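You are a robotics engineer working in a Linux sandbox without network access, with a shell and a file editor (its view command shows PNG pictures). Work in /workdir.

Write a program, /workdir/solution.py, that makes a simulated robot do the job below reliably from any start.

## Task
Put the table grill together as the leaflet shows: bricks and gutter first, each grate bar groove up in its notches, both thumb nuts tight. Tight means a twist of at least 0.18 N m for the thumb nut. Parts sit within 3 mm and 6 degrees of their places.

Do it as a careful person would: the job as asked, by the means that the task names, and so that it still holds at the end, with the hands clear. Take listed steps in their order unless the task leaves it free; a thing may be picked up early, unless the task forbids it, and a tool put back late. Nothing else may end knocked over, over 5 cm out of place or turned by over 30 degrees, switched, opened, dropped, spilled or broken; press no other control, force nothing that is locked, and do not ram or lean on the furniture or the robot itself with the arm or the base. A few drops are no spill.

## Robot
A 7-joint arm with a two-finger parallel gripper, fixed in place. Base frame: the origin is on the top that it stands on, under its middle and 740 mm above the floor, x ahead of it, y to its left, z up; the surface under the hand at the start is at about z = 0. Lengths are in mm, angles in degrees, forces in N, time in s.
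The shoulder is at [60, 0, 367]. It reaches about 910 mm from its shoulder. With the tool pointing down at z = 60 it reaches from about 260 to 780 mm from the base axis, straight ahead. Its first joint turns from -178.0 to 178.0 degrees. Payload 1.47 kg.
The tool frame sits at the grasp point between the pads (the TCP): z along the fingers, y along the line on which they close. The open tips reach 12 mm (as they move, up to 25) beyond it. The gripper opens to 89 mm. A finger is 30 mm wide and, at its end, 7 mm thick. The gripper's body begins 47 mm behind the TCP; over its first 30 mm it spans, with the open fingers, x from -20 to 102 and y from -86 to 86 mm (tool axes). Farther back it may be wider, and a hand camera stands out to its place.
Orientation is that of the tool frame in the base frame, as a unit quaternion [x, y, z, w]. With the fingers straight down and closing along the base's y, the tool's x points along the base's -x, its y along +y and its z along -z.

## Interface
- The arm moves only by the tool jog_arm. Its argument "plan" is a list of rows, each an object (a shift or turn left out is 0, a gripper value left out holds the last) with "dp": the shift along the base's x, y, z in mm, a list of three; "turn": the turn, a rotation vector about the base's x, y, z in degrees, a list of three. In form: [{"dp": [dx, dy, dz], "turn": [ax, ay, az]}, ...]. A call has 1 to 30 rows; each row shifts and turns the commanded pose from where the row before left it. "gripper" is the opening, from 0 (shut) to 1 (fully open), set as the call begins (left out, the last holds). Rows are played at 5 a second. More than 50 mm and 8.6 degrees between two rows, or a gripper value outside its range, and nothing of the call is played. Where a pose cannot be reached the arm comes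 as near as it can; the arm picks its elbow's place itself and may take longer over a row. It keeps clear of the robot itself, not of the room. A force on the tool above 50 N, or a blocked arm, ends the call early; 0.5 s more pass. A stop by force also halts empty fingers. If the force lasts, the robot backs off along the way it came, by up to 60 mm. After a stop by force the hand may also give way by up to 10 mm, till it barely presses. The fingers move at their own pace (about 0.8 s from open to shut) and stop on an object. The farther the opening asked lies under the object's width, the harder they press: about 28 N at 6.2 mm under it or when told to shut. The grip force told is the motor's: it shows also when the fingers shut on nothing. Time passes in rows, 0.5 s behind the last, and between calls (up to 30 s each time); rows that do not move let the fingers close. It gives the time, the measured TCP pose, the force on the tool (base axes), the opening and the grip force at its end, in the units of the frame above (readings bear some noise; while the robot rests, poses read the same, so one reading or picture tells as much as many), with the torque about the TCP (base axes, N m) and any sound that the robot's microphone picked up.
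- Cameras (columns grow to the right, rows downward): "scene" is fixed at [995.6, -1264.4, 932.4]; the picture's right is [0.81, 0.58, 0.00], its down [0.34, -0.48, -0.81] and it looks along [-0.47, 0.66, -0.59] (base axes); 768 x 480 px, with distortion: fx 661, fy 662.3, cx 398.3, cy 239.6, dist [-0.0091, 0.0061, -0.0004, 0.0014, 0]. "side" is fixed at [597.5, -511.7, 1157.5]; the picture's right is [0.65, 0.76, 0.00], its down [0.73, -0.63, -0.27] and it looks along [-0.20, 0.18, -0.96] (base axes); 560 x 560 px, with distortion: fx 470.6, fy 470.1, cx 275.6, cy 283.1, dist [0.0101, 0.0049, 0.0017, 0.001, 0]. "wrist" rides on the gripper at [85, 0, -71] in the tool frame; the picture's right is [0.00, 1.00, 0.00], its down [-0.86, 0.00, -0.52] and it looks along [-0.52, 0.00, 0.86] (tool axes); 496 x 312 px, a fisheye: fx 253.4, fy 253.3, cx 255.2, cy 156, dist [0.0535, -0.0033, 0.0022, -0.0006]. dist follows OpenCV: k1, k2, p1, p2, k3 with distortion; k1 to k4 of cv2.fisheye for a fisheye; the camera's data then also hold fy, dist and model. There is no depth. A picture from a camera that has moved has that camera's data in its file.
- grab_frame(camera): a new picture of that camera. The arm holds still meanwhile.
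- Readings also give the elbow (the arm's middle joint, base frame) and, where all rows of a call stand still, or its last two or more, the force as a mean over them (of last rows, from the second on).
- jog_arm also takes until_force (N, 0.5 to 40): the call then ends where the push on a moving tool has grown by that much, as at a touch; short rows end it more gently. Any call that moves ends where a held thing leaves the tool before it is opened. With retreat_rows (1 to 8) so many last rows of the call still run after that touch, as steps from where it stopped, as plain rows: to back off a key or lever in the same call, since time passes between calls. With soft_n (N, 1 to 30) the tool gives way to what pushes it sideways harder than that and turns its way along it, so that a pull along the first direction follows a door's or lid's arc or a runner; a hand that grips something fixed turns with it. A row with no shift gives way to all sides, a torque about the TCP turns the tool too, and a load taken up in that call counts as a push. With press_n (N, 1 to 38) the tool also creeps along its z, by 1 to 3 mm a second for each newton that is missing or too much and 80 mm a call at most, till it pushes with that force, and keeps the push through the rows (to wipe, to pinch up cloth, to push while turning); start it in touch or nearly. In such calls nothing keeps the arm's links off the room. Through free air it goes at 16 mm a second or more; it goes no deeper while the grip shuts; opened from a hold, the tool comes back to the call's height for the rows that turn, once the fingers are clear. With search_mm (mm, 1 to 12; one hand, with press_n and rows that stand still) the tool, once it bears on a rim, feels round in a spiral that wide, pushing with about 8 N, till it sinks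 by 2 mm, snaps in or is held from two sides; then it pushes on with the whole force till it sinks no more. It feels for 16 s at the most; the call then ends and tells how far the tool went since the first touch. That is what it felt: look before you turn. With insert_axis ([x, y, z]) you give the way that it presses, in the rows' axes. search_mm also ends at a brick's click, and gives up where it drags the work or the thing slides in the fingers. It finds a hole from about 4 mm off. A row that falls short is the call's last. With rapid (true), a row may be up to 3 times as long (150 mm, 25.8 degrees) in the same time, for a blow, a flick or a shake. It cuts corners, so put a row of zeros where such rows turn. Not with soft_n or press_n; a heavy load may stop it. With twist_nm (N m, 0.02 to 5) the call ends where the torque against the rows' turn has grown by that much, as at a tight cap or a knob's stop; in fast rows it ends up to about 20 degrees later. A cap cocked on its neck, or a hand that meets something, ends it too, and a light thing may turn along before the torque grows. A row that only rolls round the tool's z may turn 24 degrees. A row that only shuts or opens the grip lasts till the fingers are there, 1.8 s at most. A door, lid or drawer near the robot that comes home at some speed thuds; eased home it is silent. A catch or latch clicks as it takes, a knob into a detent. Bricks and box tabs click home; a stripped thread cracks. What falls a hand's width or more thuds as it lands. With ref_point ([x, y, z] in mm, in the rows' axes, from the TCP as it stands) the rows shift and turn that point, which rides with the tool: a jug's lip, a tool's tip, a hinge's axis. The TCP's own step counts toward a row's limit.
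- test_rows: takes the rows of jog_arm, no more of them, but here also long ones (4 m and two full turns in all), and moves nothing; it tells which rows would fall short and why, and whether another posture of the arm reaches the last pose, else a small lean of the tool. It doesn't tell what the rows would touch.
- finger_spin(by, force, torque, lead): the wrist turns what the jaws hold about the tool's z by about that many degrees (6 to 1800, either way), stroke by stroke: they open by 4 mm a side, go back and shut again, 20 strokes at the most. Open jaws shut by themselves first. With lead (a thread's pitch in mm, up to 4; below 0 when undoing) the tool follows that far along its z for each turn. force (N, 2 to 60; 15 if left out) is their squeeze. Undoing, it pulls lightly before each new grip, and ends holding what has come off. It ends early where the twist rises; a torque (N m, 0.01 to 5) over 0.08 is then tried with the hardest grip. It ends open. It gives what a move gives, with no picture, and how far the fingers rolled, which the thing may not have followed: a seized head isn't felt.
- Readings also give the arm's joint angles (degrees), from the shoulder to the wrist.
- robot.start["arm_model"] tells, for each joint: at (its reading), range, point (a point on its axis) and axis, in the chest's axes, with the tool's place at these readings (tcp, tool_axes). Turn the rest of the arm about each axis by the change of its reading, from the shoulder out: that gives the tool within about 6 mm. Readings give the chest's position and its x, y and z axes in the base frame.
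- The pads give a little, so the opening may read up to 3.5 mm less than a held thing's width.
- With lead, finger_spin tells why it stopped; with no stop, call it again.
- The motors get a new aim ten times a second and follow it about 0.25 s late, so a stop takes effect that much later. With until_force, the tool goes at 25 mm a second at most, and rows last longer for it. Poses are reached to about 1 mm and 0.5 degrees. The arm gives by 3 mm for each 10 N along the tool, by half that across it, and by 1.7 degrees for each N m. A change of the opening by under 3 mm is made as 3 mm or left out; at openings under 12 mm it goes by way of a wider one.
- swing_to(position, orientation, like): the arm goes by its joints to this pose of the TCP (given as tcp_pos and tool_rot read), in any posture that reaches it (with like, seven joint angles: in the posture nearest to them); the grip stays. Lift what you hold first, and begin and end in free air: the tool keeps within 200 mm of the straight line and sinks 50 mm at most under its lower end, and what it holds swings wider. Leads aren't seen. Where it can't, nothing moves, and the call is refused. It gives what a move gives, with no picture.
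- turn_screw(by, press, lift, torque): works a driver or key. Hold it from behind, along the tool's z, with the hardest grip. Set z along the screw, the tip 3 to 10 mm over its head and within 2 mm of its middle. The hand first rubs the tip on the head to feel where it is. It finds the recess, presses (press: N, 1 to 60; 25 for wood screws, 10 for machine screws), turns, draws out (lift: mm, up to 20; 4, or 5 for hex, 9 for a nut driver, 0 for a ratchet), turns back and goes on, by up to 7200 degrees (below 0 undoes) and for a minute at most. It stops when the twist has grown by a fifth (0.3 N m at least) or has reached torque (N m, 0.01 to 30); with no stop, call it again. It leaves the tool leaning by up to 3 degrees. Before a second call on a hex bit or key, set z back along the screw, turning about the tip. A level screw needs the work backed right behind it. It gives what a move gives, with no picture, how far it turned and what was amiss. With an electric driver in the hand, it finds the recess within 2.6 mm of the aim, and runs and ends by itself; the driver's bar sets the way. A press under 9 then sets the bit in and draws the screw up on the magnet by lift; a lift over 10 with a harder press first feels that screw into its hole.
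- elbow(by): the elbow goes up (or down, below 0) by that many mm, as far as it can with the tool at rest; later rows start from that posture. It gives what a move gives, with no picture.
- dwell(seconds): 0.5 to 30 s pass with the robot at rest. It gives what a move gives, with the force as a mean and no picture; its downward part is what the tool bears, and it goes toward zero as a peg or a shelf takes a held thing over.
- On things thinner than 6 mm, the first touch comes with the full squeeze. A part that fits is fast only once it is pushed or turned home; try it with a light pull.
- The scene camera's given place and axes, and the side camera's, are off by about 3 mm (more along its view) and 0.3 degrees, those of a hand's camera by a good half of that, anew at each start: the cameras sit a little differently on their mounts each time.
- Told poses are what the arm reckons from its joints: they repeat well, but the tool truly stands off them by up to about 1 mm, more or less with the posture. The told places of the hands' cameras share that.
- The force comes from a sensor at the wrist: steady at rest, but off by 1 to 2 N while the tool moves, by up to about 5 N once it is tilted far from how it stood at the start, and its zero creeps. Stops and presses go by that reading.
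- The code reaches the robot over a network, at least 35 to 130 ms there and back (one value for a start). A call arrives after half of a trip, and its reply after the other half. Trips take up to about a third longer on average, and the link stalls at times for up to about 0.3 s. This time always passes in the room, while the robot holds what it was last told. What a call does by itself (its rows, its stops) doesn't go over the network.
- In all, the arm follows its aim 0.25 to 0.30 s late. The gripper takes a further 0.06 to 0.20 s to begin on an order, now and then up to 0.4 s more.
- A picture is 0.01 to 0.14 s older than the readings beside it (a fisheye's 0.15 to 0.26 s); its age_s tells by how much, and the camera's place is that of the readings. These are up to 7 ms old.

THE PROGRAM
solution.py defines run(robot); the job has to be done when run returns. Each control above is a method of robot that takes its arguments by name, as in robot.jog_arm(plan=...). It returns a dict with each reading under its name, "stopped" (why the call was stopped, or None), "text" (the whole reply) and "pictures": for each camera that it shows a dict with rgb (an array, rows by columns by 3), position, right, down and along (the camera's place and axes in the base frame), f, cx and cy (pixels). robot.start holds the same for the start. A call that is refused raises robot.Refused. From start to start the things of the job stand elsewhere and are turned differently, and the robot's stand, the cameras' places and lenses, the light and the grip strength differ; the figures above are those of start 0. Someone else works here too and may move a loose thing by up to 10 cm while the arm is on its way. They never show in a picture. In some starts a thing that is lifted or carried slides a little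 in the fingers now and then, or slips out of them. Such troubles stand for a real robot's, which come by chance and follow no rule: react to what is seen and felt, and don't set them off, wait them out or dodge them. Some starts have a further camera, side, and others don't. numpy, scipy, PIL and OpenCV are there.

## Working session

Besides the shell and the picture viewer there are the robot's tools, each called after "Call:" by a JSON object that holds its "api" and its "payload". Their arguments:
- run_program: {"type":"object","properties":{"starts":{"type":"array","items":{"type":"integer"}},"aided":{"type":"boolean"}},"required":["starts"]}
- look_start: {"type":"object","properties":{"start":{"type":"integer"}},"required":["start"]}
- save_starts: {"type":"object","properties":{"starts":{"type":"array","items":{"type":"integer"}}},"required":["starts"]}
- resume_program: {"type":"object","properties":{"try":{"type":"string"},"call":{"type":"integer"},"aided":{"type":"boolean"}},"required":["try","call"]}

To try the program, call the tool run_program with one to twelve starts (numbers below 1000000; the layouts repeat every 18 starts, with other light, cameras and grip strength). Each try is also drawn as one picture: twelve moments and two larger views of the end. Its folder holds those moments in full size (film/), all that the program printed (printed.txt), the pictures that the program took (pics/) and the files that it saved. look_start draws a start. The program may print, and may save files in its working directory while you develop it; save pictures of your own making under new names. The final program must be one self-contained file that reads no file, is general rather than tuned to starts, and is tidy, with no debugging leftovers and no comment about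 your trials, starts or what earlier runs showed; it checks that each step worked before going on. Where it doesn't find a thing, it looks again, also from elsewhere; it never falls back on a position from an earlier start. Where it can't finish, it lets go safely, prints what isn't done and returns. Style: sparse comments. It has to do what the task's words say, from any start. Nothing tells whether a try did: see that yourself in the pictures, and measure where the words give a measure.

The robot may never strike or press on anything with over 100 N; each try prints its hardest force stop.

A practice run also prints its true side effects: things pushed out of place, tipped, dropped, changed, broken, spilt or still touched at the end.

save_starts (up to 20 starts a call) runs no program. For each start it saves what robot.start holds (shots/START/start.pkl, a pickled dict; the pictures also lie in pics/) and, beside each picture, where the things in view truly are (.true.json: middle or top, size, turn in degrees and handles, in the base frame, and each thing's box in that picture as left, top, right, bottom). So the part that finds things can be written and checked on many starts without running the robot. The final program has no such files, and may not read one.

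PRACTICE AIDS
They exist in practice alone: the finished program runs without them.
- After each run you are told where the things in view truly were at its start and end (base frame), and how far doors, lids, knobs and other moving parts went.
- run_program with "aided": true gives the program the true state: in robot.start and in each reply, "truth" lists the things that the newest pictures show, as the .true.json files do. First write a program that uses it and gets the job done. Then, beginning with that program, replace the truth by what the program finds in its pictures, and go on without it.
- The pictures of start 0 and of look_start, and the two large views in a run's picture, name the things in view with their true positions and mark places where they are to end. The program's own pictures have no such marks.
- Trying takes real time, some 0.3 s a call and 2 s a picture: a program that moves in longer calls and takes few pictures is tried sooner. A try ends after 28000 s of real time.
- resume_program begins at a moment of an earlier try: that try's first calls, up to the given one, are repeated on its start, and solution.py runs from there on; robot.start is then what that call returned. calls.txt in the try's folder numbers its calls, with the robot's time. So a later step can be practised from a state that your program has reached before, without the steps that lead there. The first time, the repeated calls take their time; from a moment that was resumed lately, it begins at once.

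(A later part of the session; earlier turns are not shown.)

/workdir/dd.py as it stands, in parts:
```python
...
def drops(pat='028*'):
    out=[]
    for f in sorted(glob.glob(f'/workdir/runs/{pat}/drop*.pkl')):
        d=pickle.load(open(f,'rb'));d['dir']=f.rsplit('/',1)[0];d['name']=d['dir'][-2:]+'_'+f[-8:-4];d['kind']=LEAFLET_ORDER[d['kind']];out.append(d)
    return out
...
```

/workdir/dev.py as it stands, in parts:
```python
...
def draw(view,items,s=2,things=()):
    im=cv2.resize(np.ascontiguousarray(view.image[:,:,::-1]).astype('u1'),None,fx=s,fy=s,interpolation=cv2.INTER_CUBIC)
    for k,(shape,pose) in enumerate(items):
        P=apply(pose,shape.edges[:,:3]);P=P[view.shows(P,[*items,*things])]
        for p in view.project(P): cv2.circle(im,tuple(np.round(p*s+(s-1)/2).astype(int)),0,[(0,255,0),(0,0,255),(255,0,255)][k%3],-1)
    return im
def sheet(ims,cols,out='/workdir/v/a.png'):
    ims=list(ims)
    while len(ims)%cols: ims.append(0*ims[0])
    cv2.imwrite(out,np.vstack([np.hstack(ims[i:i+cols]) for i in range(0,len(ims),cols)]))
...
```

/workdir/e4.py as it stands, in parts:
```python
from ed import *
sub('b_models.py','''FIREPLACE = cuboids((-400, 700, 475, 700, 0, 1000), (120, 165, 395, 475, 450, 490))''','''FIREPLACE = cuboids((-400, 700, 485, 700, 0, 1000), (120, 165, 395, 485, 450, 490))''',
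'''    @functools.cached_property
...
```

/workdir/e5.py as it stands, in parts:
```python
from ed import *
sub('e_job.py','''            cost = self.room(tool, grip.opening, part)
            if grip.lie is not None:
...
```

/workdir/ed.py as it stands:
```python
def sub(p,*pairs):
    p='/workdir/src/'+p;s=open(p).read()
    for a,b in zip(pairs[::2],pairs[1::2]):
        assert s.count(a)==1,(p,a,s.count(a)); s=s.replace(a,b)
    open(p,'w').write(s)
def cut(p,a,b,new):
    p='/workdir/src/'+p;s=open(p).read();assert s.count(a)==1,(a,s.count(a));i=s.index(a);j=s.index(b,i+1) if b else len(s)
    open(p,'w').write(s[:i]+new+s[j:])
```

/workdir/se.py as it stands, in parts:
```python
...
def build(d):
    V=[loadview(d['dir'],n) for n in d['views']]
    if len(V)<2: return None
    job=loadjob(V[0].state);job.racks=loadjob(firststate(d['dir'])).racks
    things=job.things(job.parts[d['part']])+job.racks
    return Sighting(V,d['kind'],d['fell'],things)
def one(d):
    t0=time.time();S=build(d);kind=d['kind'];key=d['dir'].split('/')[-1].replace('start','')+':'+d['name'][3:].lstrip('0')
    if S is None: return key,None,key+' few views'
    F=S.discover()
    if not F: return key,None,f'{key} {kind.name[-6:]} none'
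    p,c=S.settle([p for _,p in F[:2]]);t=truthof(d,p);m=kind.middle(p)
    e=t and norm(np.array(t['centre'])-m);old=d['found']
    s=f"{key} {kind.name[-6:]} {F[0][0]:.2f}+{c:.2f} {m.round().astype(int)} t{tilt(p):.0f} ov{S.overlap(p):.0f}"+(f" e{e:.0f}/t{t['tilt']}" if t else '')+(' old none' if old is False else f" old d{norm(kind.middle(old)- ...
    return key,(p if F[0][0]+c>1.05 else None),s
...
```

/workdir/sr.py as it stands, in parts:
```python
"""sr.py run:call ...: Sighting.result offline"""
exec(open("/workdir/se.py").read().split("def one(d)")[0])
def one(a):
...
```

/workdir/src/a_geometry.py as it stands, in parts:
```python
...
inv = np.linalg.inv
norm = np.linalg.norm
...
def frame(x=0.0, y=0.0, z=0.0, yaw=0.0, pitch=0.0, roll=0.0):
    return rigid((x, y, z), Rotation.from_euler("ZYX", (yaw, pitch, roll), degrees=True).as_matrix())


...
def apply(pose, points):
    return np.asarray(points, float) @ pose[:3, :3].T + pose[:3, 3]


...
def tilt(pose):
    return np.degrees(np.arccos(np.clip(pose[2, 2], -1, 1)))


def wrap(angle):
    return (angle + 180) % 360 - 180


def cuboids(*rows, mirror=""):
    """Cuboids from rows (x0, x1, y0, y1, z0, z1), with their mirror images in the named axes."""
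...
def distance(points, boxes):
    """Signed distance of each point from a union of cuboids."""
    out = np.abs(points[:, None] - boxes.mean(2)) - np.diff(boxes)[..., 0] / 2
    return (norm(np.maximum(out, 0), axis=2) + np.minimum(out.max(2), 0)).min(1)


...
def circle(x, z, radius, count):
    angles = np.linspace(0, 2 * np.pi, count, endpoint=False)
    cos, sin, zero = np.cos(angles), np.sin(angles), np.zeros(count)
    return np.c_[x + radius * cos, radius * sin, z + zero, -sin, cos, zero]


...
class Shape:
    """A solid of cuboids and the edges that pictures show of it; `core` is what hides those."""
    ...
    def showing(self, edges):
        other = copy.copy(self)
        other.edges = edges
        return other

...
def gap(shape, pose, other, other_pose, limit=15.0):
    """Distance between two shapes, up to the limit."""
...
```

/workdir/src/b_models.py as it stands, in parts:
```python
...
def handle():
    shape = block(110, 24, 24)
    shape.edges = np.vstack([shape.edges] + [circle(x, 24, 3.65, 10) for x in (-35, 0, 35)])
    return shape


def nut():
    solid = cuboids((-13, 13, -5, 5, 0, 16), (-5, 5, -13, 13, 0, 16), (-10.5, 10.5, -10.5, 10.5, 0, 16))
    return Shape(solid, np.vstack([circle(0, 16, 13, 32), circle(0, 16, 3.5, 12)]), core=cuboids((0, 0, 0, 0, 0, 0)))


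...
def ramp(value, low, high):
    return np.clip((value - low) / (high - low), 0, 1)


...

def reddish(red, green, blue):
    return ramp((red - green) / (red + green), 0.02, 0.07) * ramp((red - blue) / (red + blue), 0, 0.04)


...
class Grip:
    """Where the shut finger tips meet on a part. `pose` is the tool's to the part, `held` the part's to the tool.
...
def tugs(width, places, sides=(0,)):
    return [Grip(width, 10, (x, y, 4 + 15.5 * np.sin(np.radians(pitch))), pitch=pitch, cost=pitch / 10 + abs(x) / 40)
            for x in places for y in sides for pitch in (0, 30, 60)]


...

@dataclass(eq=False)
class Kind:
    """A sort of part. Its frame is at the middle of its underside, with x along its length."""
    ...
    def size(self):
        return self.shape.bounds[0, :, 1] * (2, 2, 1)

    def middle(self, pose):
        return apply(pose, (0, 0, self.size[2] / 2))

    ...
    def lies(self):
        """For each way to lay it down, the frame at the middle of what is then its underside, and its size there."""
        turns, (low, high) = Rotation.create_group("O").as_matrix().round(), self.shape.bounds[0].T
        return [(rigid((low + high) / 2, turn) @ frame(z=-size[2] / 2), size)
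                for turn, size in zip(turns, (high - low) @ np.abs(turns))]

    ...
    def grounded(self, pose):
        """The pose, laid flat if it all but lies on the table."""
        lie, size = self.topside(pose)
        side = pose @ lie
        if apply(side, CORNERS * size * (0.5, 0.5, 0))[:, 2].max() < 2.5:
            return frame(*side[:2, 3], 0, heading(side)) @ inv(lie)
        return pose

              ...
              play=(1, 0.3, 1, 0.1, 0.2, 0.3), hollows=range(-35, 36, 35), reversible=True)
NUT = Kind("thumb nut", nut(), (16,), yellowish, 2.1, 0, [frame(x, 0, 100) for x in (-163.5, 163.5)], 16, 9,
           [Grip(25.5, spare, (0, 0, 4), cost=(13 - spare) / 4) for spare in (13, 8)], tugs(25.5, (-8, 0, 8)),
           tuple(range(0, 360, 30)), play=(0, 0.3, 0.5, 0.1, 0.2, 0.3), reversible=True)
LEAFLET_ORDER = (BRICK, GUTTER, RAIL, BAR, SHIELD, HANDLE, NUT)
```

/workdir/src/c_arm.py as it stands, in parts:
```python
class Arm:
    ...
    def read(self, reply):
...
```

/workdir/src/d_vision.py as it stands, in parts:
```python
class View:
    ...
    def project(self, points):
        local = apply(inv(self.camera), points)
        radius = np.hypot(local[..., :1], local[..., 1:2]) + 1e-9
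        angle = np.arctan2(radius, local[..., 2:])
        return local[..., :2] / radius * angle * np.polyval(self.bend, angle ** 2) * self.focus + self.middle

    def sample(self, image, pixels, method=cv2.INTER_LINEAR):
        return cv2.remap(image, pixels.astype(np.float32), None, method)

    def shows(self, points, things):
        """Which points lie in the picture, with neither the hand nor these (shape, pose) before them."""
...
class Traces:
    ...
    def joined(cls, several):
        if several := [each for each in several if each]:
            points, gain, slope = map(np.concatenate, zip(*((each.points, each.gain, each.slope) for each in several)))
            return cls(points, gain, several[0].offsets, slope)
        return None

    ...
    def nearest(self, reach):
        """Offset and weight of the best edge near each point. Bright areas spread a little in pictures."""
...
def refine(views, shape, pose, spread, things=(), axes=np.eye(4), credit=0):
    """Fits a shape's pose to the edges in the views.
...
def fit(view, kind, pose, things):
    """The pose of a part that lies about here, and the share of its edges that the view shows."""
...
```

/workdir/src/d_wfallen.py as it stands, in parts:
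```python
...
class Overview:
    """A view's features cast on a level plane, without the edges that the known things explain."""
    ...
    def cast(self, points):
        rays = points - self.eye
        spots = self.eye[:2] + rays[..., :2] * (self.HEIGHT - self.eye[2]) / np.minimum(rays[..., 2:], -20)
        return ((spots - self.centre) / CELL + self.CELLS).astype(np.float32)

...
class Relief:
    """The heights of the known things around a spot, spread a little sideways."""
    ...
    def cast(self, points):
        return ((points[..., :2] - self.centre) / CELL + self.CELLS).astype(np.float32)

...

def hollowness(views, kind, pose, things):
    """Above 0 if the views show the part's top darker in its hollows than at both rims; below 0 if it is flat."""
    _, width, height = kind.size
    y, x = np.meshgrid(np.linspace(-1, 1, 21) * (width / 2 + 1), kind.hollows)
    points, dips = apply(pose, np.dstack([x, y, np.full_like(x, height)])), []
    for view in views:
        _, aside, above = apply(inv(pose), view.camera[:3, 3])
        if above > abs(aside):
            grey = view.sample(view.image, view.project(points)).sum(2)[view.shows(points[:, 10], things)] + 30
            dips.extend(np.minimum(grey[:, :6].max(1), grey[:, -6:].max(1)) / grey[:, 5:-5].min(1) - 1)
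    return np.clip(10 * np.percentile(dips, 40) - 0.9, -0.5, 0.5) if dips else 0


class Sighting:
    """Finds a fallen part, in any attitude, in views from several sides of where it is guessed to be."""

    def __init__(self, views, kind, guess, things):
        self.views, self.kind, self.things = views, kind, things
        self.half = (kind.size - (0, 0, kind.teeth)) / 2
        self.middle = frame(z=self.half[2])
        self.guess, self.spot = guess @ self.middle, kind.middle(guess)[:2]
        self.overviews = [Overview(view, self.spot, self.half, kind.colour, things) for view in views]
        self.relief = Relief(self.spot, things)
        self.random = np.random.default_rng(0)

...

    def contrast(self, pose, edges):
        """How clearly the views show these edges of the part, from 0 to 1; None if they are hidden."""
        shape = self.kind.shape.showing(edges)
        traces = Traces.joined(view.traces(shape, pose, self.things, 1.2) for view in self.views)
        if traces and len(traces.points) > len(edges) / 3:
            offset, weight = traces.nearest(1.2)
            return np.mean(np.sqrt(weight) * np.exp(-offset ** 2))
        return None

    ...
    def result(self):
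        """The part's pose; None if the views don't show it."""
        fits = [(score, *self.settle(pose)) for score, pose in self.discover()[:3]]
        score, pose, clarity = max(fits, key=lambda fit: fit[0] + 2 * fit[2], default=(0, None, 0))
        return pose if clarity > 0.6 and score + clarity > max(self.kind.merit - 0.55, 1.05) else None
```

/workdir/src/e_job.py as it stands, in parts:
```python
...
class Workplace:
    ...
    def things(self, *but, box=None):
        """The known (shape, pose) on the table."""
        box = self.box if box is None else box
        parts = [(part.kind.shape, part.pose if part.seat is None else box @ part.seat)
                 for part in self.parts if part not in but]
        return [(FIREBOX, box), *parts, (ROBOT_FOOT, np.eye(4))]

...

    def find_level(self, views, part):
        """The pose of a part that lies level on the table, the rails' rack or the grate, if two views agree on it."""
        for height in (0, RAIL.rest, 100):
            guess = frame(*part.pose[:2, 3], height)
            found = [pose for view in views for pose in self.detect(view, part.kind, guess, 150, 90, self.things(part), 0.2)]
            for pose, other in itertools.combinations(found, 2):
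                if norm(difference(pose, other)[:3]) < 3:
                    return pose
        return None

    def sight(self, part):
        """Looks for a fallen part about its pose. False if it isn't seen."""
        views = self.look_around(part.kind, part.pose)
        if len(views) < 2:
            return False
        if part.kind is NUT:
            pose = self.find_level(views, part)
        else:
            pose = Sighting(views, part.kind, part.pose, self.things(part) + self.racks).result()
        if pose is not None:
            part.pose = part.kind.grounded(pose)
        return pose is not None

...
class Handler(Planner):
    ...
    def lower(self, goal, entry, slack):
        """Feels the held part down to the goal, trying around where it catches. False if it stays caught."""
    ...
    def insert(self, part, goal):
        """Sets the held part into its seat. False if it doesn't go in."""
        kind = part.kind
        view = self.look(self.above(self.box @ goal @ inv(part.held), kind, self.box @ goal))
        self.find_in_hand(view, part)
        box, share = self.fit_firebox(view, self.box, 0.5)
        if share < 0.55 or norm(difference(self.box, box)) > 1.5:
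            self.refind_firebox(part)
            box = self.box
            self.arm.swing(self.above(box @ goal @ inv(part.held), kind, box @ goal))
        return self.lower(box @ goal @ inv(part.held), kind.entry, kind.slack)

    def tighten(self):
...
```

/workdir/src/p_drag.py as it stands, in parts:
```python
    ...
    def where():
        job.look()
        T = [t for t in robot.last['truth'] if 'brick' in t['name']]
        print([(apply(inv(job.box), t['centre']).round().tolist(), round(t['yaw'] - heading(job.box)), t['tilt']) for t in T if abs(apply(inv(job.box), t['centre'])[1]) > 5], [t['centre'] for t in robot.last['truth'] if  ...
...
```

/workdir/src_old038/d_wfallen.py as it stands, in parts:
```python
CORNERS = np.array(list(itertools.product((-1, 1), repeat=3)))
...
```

```bash
cd /workdir && python - <<'E'
from ed import *
sub('b_models.py','''    solid = cuboids((-13, 13, -5, 5, 0, 16), (-5, 5, -13, 13, 0, 16), (-10.5, 10.5, -10.5, 10.5, 0, 16))
    return Shape(solid, np.vstack([circle(0, 16, 13, 32), circle(0, 16, 3.5, 12)]), core=cuboids((0, 0, 0, 0, 0, 0)))
''','''    solid = cuboids((-13, 13, -5, 5, 4, 16), (-5, 5, -13, 13, 4, 16), (-10.5, 10.5, -10.5, 10.5, 4, 16),
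                    (-7, 7, -7, 7, 0, 4))
    core = cuboids((-12, 12, -4, 4, 4, 16), (-4, 4, -12, 12, 4, 16), (-9, 9, -9, 9, 4, 16), (-5.5, 5.5, -5.5, 5.5, 0, 4))
    return Shape(solid, np.vstack([circle(0, 16, 13, 32), circle(0, 16, 3.5, 12)]), core)
''','''def reddish(''','''def brassy(red, green, blue):
    return ramp((green - blue) / (green + blue), 0.1, 0.3)


def reddish(''',
'''        if apply(side, CORNERS * size * (0.5, 0.5, 0))[:, 2].max() < 2.5:''','''        if apply(side, CORNERS * size * (0.5, 0.5, 0))[:, 2].max() < (2.5 if size[0] > 50 else 6):''',
'''@dataclass(eq=False)
class Part:''','''class Round(Kind):
    """A nut: it stands on its hub, lies on its top or stands on its rim."""

    upright, inverted, on_rim = np.eye(4), frame(z=16, roll=180), frame(13, 0, 8, pitch=-90)

    @functools.cached_property
    def fetching_grips(self):
        holds = [(self.upright, 0, 0, 4), (self.upright, 0, 0, 9), (self.upright, 20, 0, 9), (self.upright, 40, 0, 11),
                 (self.inverted, 0, 0, 2), (self.inverted, 0, 0, 6), (self.on_rim, 0, 0, 9)]
        grips = [Grip(25.5, spare, (x, 0, z), 0, pitch, 0, (16 - spare + pitch / 10 + z) / 4, lie)
                 for lie, pitch, x, z in holds for spare in (16, 9)]
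        return grips + [Grip(16, 10, (0, 0, z), 90, cost=z / 3, lie=self.on_rim) for z in (10, 17)]

    @functools.cached_property
    def tipping_grips(self):
        return [Grip(25.5, spare, (x, 0, 14.6), 0, 60, 0, (16 - spare) / 4, lie)
                for lie, x in ((self.upright, 4), (self.inverted, 4.5)) for spare in (16, 9)]


@dataclass(eq=False)
class Part:''',
'''NUT = Kind("thumb nut", nut(), (16,), yellowish, 2.1, 0, [frame(x, 0, 100) for x in (-163.5, 163.5)], 16, 9,
           [Grip(25.5, spare, (0, 0, 4), cost=(13 - spare) / 4) for spare in (13, 8)], tugs(25.5, (-8, 0, 8)),
           tuple(range(0, 360, 30)), play=(0, 0.3, 0.5, 0.1, 0.2, 0.3), reversible=True)''',
'''NUT = Round("thumb nut", nut(), (16,), yellowish, 2.1, 0, [frame(x, 0, 100) for x in (-163.5, 163.5)], 16, 9,
            [Grip(25.5, spare, (0, 0, 4), cost=(13 - spare) / 4) for spare in (13, 8)], tugs(25.5, (-8, 0, 8)),
            tuple(range(0, 360, 30)), play=(0, 0.3, 0.5, 0.1, 0.2, 0.3),
            marks=np.vstack([circle(0, 4, 13, 32), circle(0, 0, 8, 24), circle(0, 0, 3.5, 12)]))''')
sub('d_wfallen.py','''    def __init__(self, views, kind, guess, things):
''','''    def __init__(self, views, kind, guess, things, colour=None):
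''','Overview(view, self.spot, self.half, kind.colour, things)','Overview(view, self.spot, self.half, colour or kind.colour, things)')
s=open('src/d_wfallen.py').read()
s+='''

class NutSighting(Sighting):
    """A nut shows as a spot of brass, and its rims tell how it lies."""

    def __init__(self, views, kind, guess, things):
        super().__init__(views, kind, guess, things, brassy)
        self.rims = kind.shape.showing(np.vstack([kind.shape.edges, kind.marks]))

    def discover(self):
        steps, found = np.arange(-270, 271, 3), []
        spots = np.stack(np.meshgrid(self.spot[0] + steps, self.spot[1] + steps, range(8, 125, 3)), -1).reshape(len(steps), -1, 3)
        tints = [cv2.remap(cv2.GaussianBlur(each.layers[..., 2], None, 2.5), each.cast(spots), None, cv2.INTER_LINEAR)
                 for each in self.overviews]
        hover = spots[..., 2] - cv2.remap(self.relief.heights, self.relief.cast(spots), None, cv2.INTER_NEAREST)
        scores = np.mean(tints, 0) + np.sort(tints, 0)[-2] - 0.5 * ramp(hover, 15, 25)
        while len(found) < 3 and scores.max() > 0.3:
            spot = spots.reshape(-1, 3)[scores.argmax()]
            if all(distance(apply(inv(pose), [spot]), shape.solid)[0] > 0 for shape, pose in self.things):
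                found.append((scores.max(), frame(*spot) @ inv(self.middle)))
            scores[norm((spots - spot) * (1, 1, 0.5), axis=2) < 15] = 0
        return found

    def snap(self, pose):
        pose, _ = refine(self.views, self.rims, pose, (3, 3, 3, 8, 8, 0), self.things, self.middle)
        pose = pose @ frame(yaw=np.degrees(np.arctan2(-pose[2, 1], -pose[2, 0])))
        return pose, self.contrast(pose, self.rims.edges, 0.15) or 0

    def settle(self, guess):
        leans = [(0, 0), (0, 180), *itertools.product(range(0, 360, 30), range(30, 151, 30))]
        fits = [self.snap(guess @ self.middle @ frame(yaw=yaw, pitch=pitch) @ inv(self.middle)) for yaw, pitch in leans]
        return self.snap(max(fits, key=lambda fit: fit[1])[0])
'''
s=s.replace('''    def contrast(self, pose, edges):''','''    def contrast(self, pose, edges, least=0.33):''').replace('> len(edges) / 3:','> least * len(edges):')
s=s.replace("return pose if clarity > 0.6 and score + clarity > max(self.kind.merit - 0.55, 1.05) else None","return pose if clarity > 0.6 and score + clarity > np.clip(self.kind.merit - 0.55, 1.05, 1.35) else None")
open('src/d_wfallen.py','w').write(s)
cut('e_job.py','    def find_level(','    def sight(','')
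sub('e_job.py','''        if part.kind is NUT:
            pose = self.find_level(views, part)
        else:
            pose = Sighting(views, part.kind, part.pose, self.things(part) + self.racks).result()
''','''        sighting = NutSighting if part.kind is NUT else Sighting
        pose = sighting(views, part.kind, part.pose, self.things(part) + self.racks).result()
''','''        return self.lower(box @ goal @ inv(part.held), kind.entry, kind.slack)
''','''        tool = box @ goal @ inv(part.held)
        # A nut that is upside down misses the thread and sinks onto the handle.
        return self.lower(tool, kind.entry, kind.slack) and (kind is not NUT or self.arm.pose[2, 3] > tool[2, 3] + 2.5)
''')
E
grep -n "def sight" -B3 -A12 src/e_job.py | head -30; cat > sn.py <<'E'
"""sn.py RUNS: nut sightings offline, with crops"""
exec(open("/workdir/se.py").read().split("def one(d)")[0].replace('return Sighting(','return NutSighting('))
def one(i):
    d=D[i];S=build(d);kind=NUT;t0=time.time();key=d['dir'][-2:]+':'+d['name'][3:].lstrip('0')
    if S is None: return key+' few',None
    F=[(s,*S.settle(p)) for s,p in S.discover()]
    if not F: return key+' none',None
    F.sort(key=lambda f:-f[0]-2*f[2]);s,p,c=F[0];ims=[]
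    for v in S.views:
        im=cv2.copyMakeBorder(draw(v,[(S.rims,p)],3),99,99,99,99,0);x,y=np.clip((v.project(kind.middle(p))*3).astype(int),0,(1480,930))+99;ims.append(im[y-62:y+62,x-62:x+62])
    im=np.hstack(ims+[0*ims[0]]*(3-len(ims)));cv2.putText(im,f'{key} t{tilt(p):.0f} {s:.2f}+{c:.2f}',(2,12),0,.45,(255,255,255))
    return f"{key} {kind.middle(p).round().astype(int)} t{tilt(p):.0f} "+' '.join(f'{s:.2f}+{c:.2f}' for s,_,c in F)+f' {time.time()-t0:.0f}s',im
D=[];seen=set()
for pat in sys.argv[1].split(','):
    for d in drops(pat.replace('_','_start')+'*'):
        k=(d['dir'],tuple((d['fell'][:3,3]/25).round()))
        if d['kind'] is NUT and (k not in seen or len(sys.argv)>3): seen.add(k);D.append(d)
D=eval('D['+(sys.argv[2] if len(sys.argv)>2 else ':')+']')
from multiprocessing import Pool
with Pool(2) as p: R=p.map(one,range(len(D)),1)
if len(sys.argv)<5: print(*[r[0] for r in R],sep='\n')
sheet([r[1] for r in R if r[1] is not None],4)
E
rm -f v/a.png; python sn.py 039,034_44 ':24'
```

```text
175-                found = self.detect(view, kind, guess, 230, swing, self.things(), allowance)
176-                self.parts += [Part(kind, pose) for pose in found[:self.missing(kind)]]
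177-
178:    def sight(self, part):
179-        """Looks for a fallen part about its pose. False if it isn't seen."""
180-        views = self.look_around(part.kind, part.pose)
181-        if len(views) < 2:
182-            return False
183-        sighting = NutSighting if part.kind is NUT else Sighting
184-        pose = sighting(views, part.kind, part.pose, self.things(part) + self.racks).result()
185-        if pose is not None:
186-            part.pose = part.kind.grounded(pose)
187-        return pose is not None
188-
189-    def locate(self, part):
190-        """Finds a fallen part, searching ever farther around. False if it isn't found."""
55:1195 [ 361 -412  107] t30 1.43+0.66 1.55+0.53 1.24+0.46 16s
55:1205 [ 439 -225   17] t44 1.58+0.60 1.12+0.72 1.15+0.52 14s
55:1215 [ 438 -226   24] t110 1.46+0.48 1.16+0.46 1.16+0.00 11s
55:1230 [ 360 -412  106] t33 1.45+0.70 1.27+0.61 1.24+0.47 16s
55:1240 [ 359 -413  107] t34 1.40+0.70 1.39+0.51 1.27+0.45 15s
55:1250 [ 333 -411   94] t89 1.25+0.58 1.25+0.53 1.28+0.51 16s
55:1260 [ 360 -412  109] t34 1.46+0.63 1.26+0.57 1.30+0.48 15s
55:1270 [ 359 -413  107] t34 1.41+0.72 1.26+0.58 1.20+0.50 14s
55:1280 [ 440 -222   14] t45 1.34+0.55 1.01+0.69 1.01+0.60 13s
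55:1290 [ 437 -222    8] t3 1.20+0.86 1.28+0.56 1.21+0.49 15s
55:1300 [ 388 -807   16] t135 1.00+0.61 0.98+0.60 0.98+0.59 12s
55:1310 [ 342 -388   78] t108 1.11+0.99 1.40+0.70 1.29+0.59 14s
56:1276 [ 258 -485   84] t114 1.18+0.66 1.17+0.54 1.21+0.50 15s
56:1286 [ 254 -477  111] t37 1.31+0.51 1.25+0.49 1.17+0.00 11s
56:1296 [ 256 -473  112] t3 1.21+0.59 1.21+0.51 1.20+0.00 10s
56:1306 [ 201 -427   97] t78 1.28+0.55 1.37+0.49 1.20+0.45 14s
56:1316 [ 254 -479  107] t111 1.47+0.61 1.42+0.60 1.26+0.49 14s
56:1326 [ 391 -805   16] t134 1.12+0.64 0.96+0.62 1.06+0.48 12s
56:1336 [ 250 -486   88] t52 1.19+0.60 1.29+0.55 1.19+0.51 13s
56:1356 [ 402 -735   69] t43 0.42+0.61 0.46+0.59 0.51+0.52 10s
56:1371 [ 254 -482  105] t6 1.20+0.74 1.27+0.48 1.20+0.42 13s
56:1381 [ 466 -966   13] t68 1.17+0.70 1.06+0.51 1.09+0.49 11s
59:1562 [586 -97   5] t12 1.62+0.66 1.47+0.50 0.87+0.48 12s
59:1572 [585 -98  10] t179 1.66+0.67 1.01+0.66 0.94+0.46 12s
```

View /workdir/v/a.png

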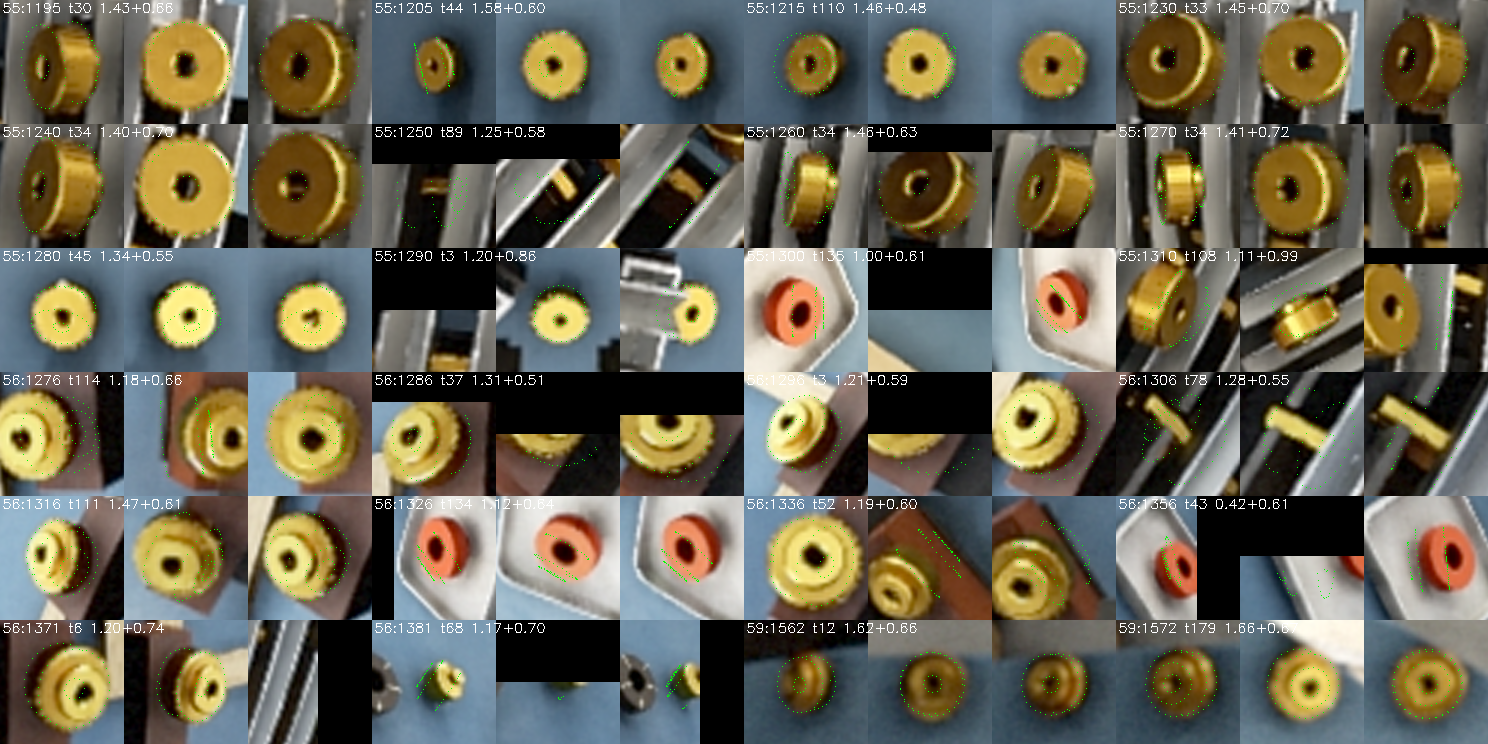

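```bash
cd /workdir && python - <<'E'
from ed import *
sub('b_models.py','''    return ramp((green - blue) / (green + blue), 0.1, 0.3)
''','''    return ramp((green - blue) / (green + blue) - (red - green) / (red + green), 0.04, 0.16) * ramp(green, 35, 65)
''')
sub('a_geometry.py','''def wrap(angle):''','''def unit(vectors):
    return vectors / (norm(vectors, axis=-1, keepdims=True) + 1e-9)


def wrap(angle):''')
s=open('src/d_wfallen.py').read()
s=s[:s.index('class NutSighting')]
s=s.replace('things, colour=None):','things):').replace('colour or kind.colour','kind.colour').replace('edges, least=0.33):','edges):').replace('> least * len(edges):','> len(edges) / 3:').replace('np.clip(self.kind.merit - 0.55, 1.05, 1.35)','max(self.kind.merit - 0.55, 1.05)')
s+='''class NutSighting:
    """Finds a fallen nut by its brass outline and its dark hole. A guess is its disc's middle and its axis."""

    AROUND = circle(0, 0, 1, 16)[:, :2]

    def __init__(self, views, kind, guess, things):
        self.views, self.kind, self.things, self.spot = views, kind, things, guess[:2, 3]
        self.layers = [np.dstack([brassy(*cv2.split(view.image + 1)) * view.clear, view.image[..., 1]]) for view in views]
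        self.relief = Relief(self.spot, things)
        self.random = np.random.default_rng(0)

    def spots(self):
        """The places where the views agree best on a round patch of brass."""
        steps, tints = np.arange(-270, 271, 3), []
        places = np.stack(np.meshgrid(*(self.spot[:, None] + steps), range(7, 125, 3)), -1).reshape(len(steps), -1, 3)
        for view, layers in zip(self.views, self.layers):
            patches = cv2.GaussianBlur(layers[..., 0], None, 5) - cv2.GaussianBlur(layers[..., 0], None, 16)
            tints.append(view.sample(patches, view.project(places)))
        hover = places[..., 2] - cv2.remap(self.relief.heights, self.relief.cast(places), None, cv2.INTER_NEAREST)
        scores = np.mean(tints, 0) + np.sort(tints, 0)[-2] - ramp(hover, 15, 25)
        for _ in range(8):
            yield (place := places.reshape(-1, 3)[scores.argmax()])
            scores[norm((places - place) * (1, 1, 0.5), axis=2) < 13] = -1

    def likeness(self, middles, axes):
        scores, middles, axes = [], middles[:, None], axes[:, None]
        for view, layers in zip(self.views, self.layers):
            rays = unit(view.camera[:3, 3] - middles)
            side, facing = unit(np.cross(rays, axes)), (rays * axes).sum(2, keepdims=True)
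            outward, flat = (self.AROUND[:, :1] * side + self.AROUND[:, 1:] * np.cross(normal, side) for normal in (rays, axes))
            along = (outward * axes).sum(2, keepdims=True)
            rim = middles + 13 * unit(outward - along * axes) + 6 * np.sign(along) * axes
            hole = middles + np.where(facing > 0, 6, -10) * axes
            inside, outside, centre, face = (view.sample(layers, view.project(points)).mean(1) for points in (
                rim - 1.5 * outward, rim + 2.5 * outward, hole + 1.5 * flat, hole + 5.5 * flat))
            darkness = np.clip(2 * (face - centre)[:, 1] / (face[:, 1] + 30), -0.3, 1) * face[:, 0]
            scores.append((inside - outside)[:, 0] + 0.6 * darkness)
        return np.mean(scores, 0)

    def settle(self, place, up):
        """The score and pose that fit best about a place, with the nut's top turned up (1) or down (-1)."""
        middles, axes = place[None], np.array([[0, 0, up]])
        for spread in (4, 3, 2, 1.5, 1, 0.6, 0.3):
            middles, axes = (np.repeat(each, 1500 // len(each), 0) for each in (middles, axes))
            middles = middles + self.random.normal(0, spread, middles.shape)
            axes = unit(axes + self.random.normal(0, spread ** 2 / 25 + 0.04, axes.shape))
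            scores = self.likeness(middles, axes) - (axes[:, 2] * up < -0.1)
            best = np.argsort(-scores)[:30]
            middles, axes = middles[best], axes[best]
        x, y, z = unit(axes.mean(0))
        turn = np.degrees([np.arctan2(y, x), np.arccos(z)])
        return scores[best].mean(), frame(*middles.mean(0), *turn) @ frame(z=-10)

    def result(self):
        """The nut's pose; None if the views don't show it."""
        fits = [self.settle(place, up) for place in self.spots() for up in (1, -1)]
        clear = [fit for fit in fits if all(gap(self.kind.shape, fit[1], *thing, 0) > -4 for thing in self.things)]
        score, pose = max(clear, key=lambda fit: fit[0], default=(0, None))
        return pose if score > 0.7 else None
'''
open('src/d_wfallen.py','w').write(s)
s=open('sn.py').read()
s=s.replace("F=[(s,*S.settle(p)) for s,p in S.discover()]","F=[(*S.settle(p,u),0) for p in S.spots() for u in (1,-1)];F=[f for f in F if all(gap(NUT.shape,f[1],*t,0)>-4 for t in S.things)];S.rims=NUT.shape.showing(np.vstack([NUT.shape.edges,NUT.marks]))")
s=s.replace("{s:.2f}+{c:.2f}',(2","{s:.2f}',(2").replace("f'{s:.2f}+{c:.2f}' for s,_,c in F)","f'{s:.2f}/{tilt(q):.0f}' for s,q,c in F[:3])")
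open('sn.py','w').write(s)
E
rm -f v/a.png; python sn.py 039,034_44 ':32'
```

```text
55:1195 [ 360 -412  105] t30 1.41/30 1.41/27 1.41/30 4s
55:1205 [ 437 -221   10] t153 1.30/153 1.30/154 1.08/143 4s
55:1215 [ 360 -412  108] t39 1.07/39 1.07/40 1.07/40 4s
55:1230 [ 361 -412  106] t24 1.22/24 1.22/33 1.22/33 4s
55:1240 [ 359 -413  106] t34 1.40/34 1.39/32 1.29/165 4s
55:1250 [ 255 -449   93] t144 0.55/144 0.48/162 0.46/34 4s
55:1260 [ 359 -412  105] t32 0.90/32 0.90/33 0.89/32 4s
55:1270 [ 360 -411  104] t27 1.07/27 1.06/26 1.06/27 4s
55:1280 [ 436 -222   11] t25 1.50/25 1.50/25 1.49/21 4s
55:1290 [ 360 -413  107] t41 0.86/41 0.86/43 0.86/43 4s
55:1300 [ 254 -449  107] t73 0.34/73 0.31/78 0.30/135 4s
55:1310 [ 359 -412  106] t28 1.19/28 1.19/28 1.19/28 4s
56:1276 [ 253 -483  107] t15 1.53/15 1.52/15 1.52/15 4s
56:1286 [ 255 -481  108] t26 0.88/26 0.88/26 0.88/27 4s
56:1296 [ 254 -482  108] t26 0.99/26 0.99/25 0.99/26 4s
56:1306 [ 254 -482  106] t10 1.50/10 1.50/171 1.50/8 4s
56:1316 [ 253 -482  107] t22 1.38/22 1.38/22 1.38/22 4s
56:1326 [ 252 -488  110] t22 0.44/22 0.28/69 4s
56:1336 [ 254 -482  108] t170 1.52/170 1.52/171 1.52/171 4s
56:1356 [ 252 -483  108] t163 0.28/163 4s
56:1371 [ 422 -146    9] t170 1.09/170 1.09/170 1.07/170 4s
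56:1381 [ 253 -482  108] t167 0.60/167 0.60/167 0.53/15 4s
59:1562 [ 474 -132   11] t28 1.33/28 1.33/28 1.05/158 4s
59:1572 [585 -99   8] t174 1.38/174 1.38/174 1.38/175 4s
59:1663 [ 489 -110    8] t174 1.47/174 1.44/6 0.40/140 4s
59:1673 [ 489 -111    7] t178 1.37/178 1.37/178 1.35/2 4s
44:949 [ 446 -125    8] t171 1.24/171 1.23/171 1.23/172 4s
44:959 [ 300 -200   76] t97 0.40/97 4s
44:980 [ 448 -126   11] t25 1.05/25 1.05/26 1.05/26 4s
44:1001 [ 448 -127   12] t25 0.87/25 0.87/25 0.85/155 4s
44:1011 [ 449 -127   12] t30 0.96/30 0.95/16 0.92/158 4s
```

View /workdir/v/a.png

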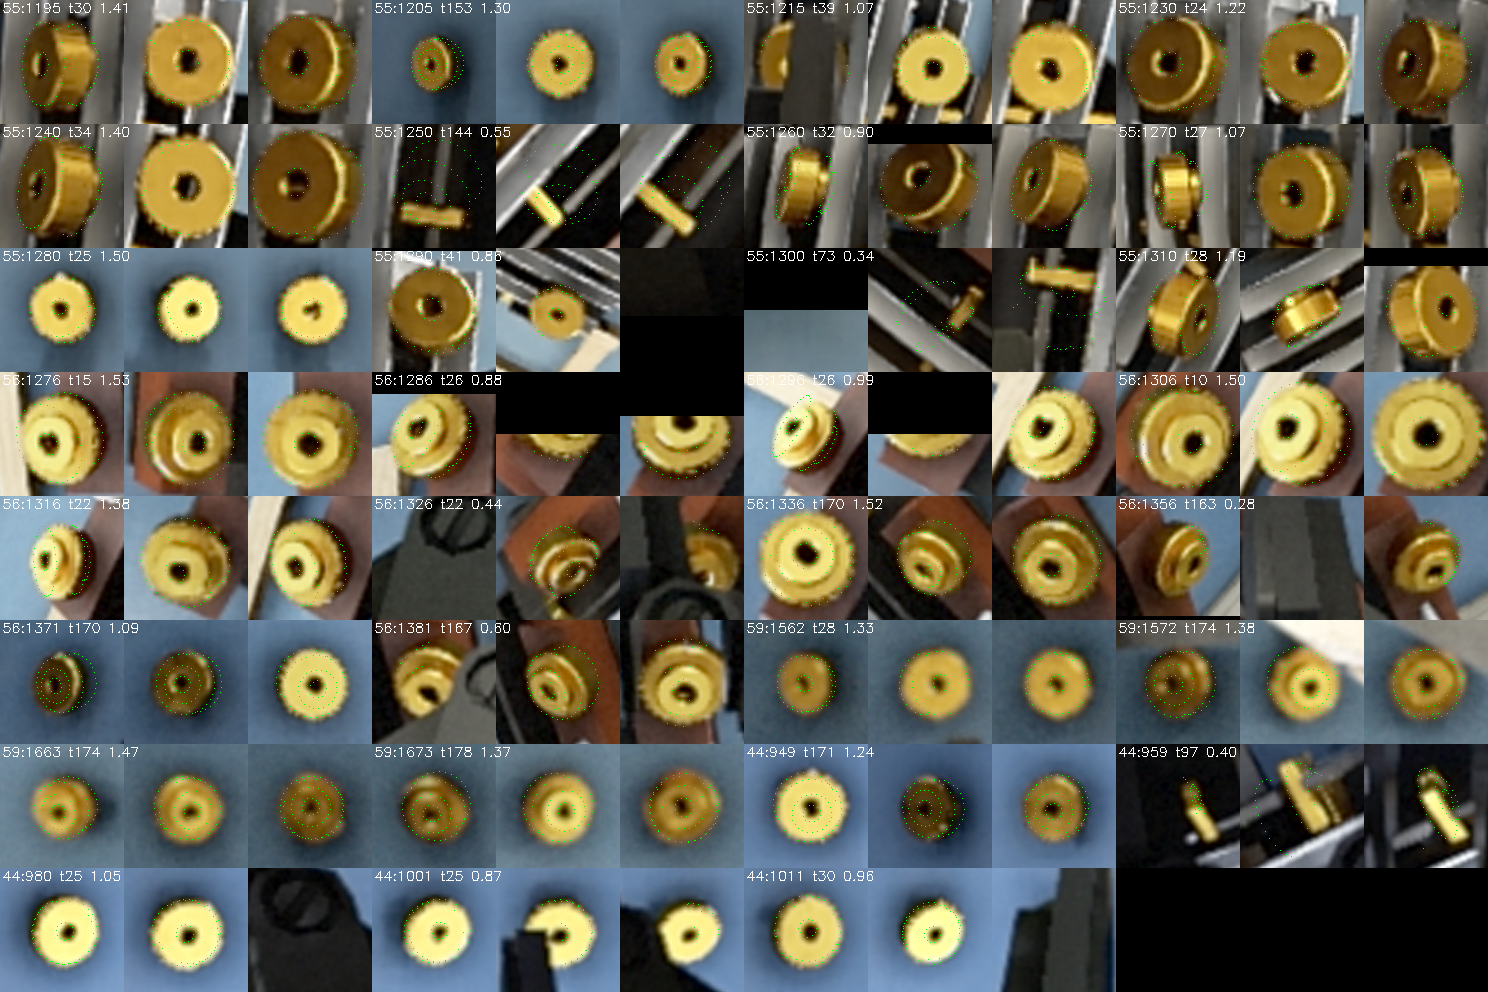

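```bash
cd /workdir && python - <<'E'
from ed import *
s=open('src/d_wfallen.py').read()
s=s[:s.index('    def settle(self, place, up):')]
s+='''    def settle(self, place):
        """The score and the pose of the disc's middle that fit best about a place, with either face as its top."""
        middles, axes = place[None], np.array([[0, 0, 1]])
        for spread in (4, 3, 2, 1.5, 1, 0.6, 0.3):
            middles, axes = (np.repeat(each, 1500 // len(each), 0) for each in (middles, axes))
            middles = middles + self.random.normal(0, spread, middles.shape)
            axes = unit(axes + self.random.normal(0, spread ** 2 / 25 + 0.04, axes.shape))
            scores = self.likeness(middles, axes)
            best = np.argsort(-scores)[:30]
            middles, axes = middles[best], axes[best]
        x, y, z = axes[0]
        return scores.max(), frame(*middles[0], *np.degrees([np.arctan2(y, x), np.arccos(z)]))

    def snap(self, middle):
        """Fits the nut by its rims. Returns its pose, with x the way it leans, and how well that fits."""
        pose, centre = middle @ frame(z=-10), frame(z=10)
        edges = np.vstack([self.kind.shape.edges, self.kind.marks])
        rims = self.kind.shape.showing(edges[(edges[:, 2] - 10) * pose[2, 2] > -4.5])  # its sides mirror the table
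        for _ in range(2):
            pose, _ = refine(self.views, rims, pose, (3, 3, 3, 8, 8, 0), self.things, centre)
        pose = pose @ frame(yaw=np.degrees(np.arctan2(-pose[2, 1], -pose[2, 0])))
        return pose, contrast(self.views, rims, pose, self.things, 0.15) or 0, self.likeness(apply(pose, [(0, 0, 10)]), pose[None, :3, 2])[0], self.hubbed(pose)

    def hubbed(self, pose):
        """How uneven the face looks that is toward the cameras: from 0 for the flat top to 1 for the hub."""
        steps, middle = [], apply(pose, (0, 0, 10))
        for view in self.views:
            facing = unit(view.camera[:3, 3] - middle) @ pose[:3, 2]
            if abs(facing) > 0.6 and view.shows(apply(pose, self.kind.shape.corners[1::2] * (0.7, 0.7, 1)), self.things).all():
                spokes = np.array([circle(0, 10 + 6 * np.sign(facing), radius, 24)[:, :3] for radius in np.arange(5.5, 10.6, 0.5)])
                grey = view.sample(view.image, view.project(apply(pose, spokes)))[..., 1] + 10
                steps.append(np.median(np.ptp(grey, axis=0) / grey.mean(0)))
        return np.array(steps)

    def result(self):
        """The nut's pose; None if the views don't show it."""
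        fits = [(score, middle) for score, middle in map(self.settle, self.spots())
                if all(distance(apply(inv(pose), middle[None, :3, 3]), shape.solid)[0] > 2 for shape, pose in self.things)]
        score, middle = max(fits, key=lambda fit: fit[0], default=(0, None))
        if score < 0.7:
            return None
        return [self.snap(guess @ frame(pitch=flip)) for guess in (middle, frame(*middle[:3, 3])) for flip in (0, 180)]
'''
i=s.index('    def contrast(self, pose, edges):');j=s.index('    def snap(self, pose):')
s=s[:i]+'''    def contrast(self, pose, edges):
        return contrast(self.views, self.kind.shape.showing(edges), pose, self.things, 0.33)

'''+s[j:]
s=s.replace('''def hollowness(''','''def contrast(views, shape, pose, things, least):
    """How clearly the views show the shape's edges, from 0 to 1; None if less than a share of them is in sight."""
    traces = Traces.joined(view.traces(shape, pose, things, 1.2) for view in views)
    if traces and len(traces.points) > least * len(shape.edges):
        offset, weight = traces.nearest(1.2)
        return np.mean(np.sqrt(weight) * np.exp(-offset ** 2))
    return None


def hollowness(''')
open('src/d_wfallen.py','w').write(s)
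E
cat > t.py <<'E'
exec(open("/workdir/se.py").read().split("def one(d)")[0].replace('return Sighting(','return NutSighting('))
def one(a):
    r,n,*own=a.split(':');d=next(d for d in drops(r.replace('_','_start')) if int(d['name'][3:])==int(n));S=build(d)
    if own: S.things=[t for t in S.things if t[0] is not NUT.shape];S.spot=np.array(eval(own[0]),float);sp=S.spots;S.spots=lambda:[p for p in sp() if norm(p[:2]-S.spot)<20]
    R=S.result()
    return a[4:11]+' '+(' | '.join(f'z{NUT.middle(p)[2]:.0f} t{tilt(p):.0f} c{c:.2f} l{l:.2f} {h}' for p,c,l,h in R) if R else 'none')
from multiprocessing import Pool
with Pool(2) as p: print(*p.map(one,sys.argv[1:],1),sep='\n')
E
echo upright; python t.py 039_55:1195 039_55:1230 039_55:1240 039_55:1205:437,-222 039_55:1280:437,-222 039_56:1371:422,-146 039_59:1562:474,-132 034_44:949:447,-126 034_44:980:447,-126; echo inverted; python t.py 039_56:1276 039_56:1306 039_56:1316 039_59:1562 039_59:1572 039_59:1663 039_59:1673
```

```text
upright
55:1195 z107 t32 c0.76 l1.26 [0.05 0.09] | z111 t147 c0.49 l1.08 [0.05 0.09] | z103 t17 c0.60 l1.33 [0.38 0.05 0.26] | z109 t179 c0.40 l0.91 [0.33 0.06 0.45]
55:1230 z106 t34 c0.77 l1.18 [0.11 0.05 0.16] | z109 t145 c0.55 l0.87 [0.11 0.05] | z106 t32 c0.77 l1.18 [0.12 0.06 0.2 ] | z107 t172 c0.45 l0.81 [0.9 0.1 0.4]
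55:1240 z107 t34 c0.75 l1.29 [0.02 0.04] | z111 t146 c0.49 l1.05 [0.02 0.04] | z103 t17 c0.58 l1.26 [0.34 0.02 0.13] | z110 t170 c0.42 l0.87 [0.32 0.05 0.85]
55:1205 z8 t6 c0.92 l1.25 [0.08 0.02 0.07] | z7 t150 c0.53 l1.17 [0.31 0.02 0.13] | z8 t6 c0.91 l1.25 [0.07 0.02 0.07] | z12 t175 c0.62 l0.93 [0.07 0.02 0.07]
55:1280 z8 t12 c0.85 l1.38 [0.02 0.01 0.03] | z11 t171 c0.55 l1.35 [0.03 0.01 0.04] | z8 t6 c0.85 l1.40 [0.02 0.01 0.03] | z11 t174 c0.55 l1.39 [0.03 0.01 0.04]
56:1371 z7 t4 c0.87 l1.04 [0.26 0.28 0.02] | z11 t174 c0.58 l0.78 [0.22 0.25 0.02] | z7 t4 c0.87 l1.04 [0.28 0.25 0.02] | z12 t176 c0.58 l0.67 [0.17 0.23 0.02]
59:1562 z9 t13 c0.82 l1.32 [0.07 0.07] | z13 t166 c0.54 l1.27 [0.08 0.05 0.07] | z9 t10 c0.83 l1.31 [0.07 0.07] | z13 t170 c0.53 l1.24 [0.07 0.05 0.07]
44:949: z8 t3 c0.79 l1.13 [0.02 0.14 0.09] | z12 t176 c0.52 l1.07 [0.02 0.18 0.12] | z8 t3 c0.79 l1.16 [0.02 0.13 0.08] | z12 t176 c0.52 l1.07 [0.02 0.16 0.11]
44:980: z11 t12 c0.81 l1.01 [0.02 0.03] | z13 t167 c0.53 l1.01 [0.02 0.04] | z11 t1 c0.82 l0.95 [0.01 0.02] | z15 t174 c0.53 l0.98 [0.02 0.03]
inverted
56:1276 z108 t21 c0.63 l1.45 [0.14 0.67 0.22] | z108 t179 c0.74 l1.45 [] | z105 t4 c0.64 l1.46 [0.23 0.51 0.23] | z108 t177 c0.74 l1.43 []
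56:1306 z107 t12 c0.74 l1.33 [0.37 0.15 0.27] | z108 t179 c0.77 l1.39 [] | z104 t3 c0.72 l1.42 [0.31 0.29 0.28] | z108 t178 c0.77 l1.43 []
56:1316 z107 t24 c0.58 l1.25 [0.2] | z109 t150 c0.54 l0.65 [] | z107 t20 c0.63 l1.18 [0.23] | z107 t179 c0.74 l1.21 []
59:1562 z1 t8 c0.72 l0.75 [0.3  0.34 0.38] | z6 t170 c0.68 l0.79 [0.3  0.38 0.42] | z1 t9 c0.70 l0.74 [0.27 0.32 0.39] | z6 t170 c0.68 l0.79 [0.31 0.36 0.4 ]
59:1572 z5 t9 c0.73 l1.27 [0.3  0.21 0.31] | z10 t180 c0.69 l1.24 [0.33 0.21 0.32] | z5 t9 c0.75 l1.28 [0.29 0.22 0.32] | z10 t179 c0.69 l1.23 [0.31 0.2  0.33]
59:1663 z8 t175 c0.67 l1.36 [0.29 0.24 0.21] | z6 t8 c0.70 l1.40 [0.21 0.23 0.2 ] | z5 t8 c0.70 l1.34 [0.21 0.24 0.21] | z8 t175 c0.65 l1.31 [0.3  0.23 0.19]
59:1673 z5 t5 c0.75 l1.24 [0.34 0.23 0.34] | z8 t176 c0.75 l1.19 [0.35 0.27 0.35] | z5 t5 c0.75 l1.23 [0.32 0.25 0.35] | z8 t176 c0.75 l1.18 [0.33 0.28 0.33]
```

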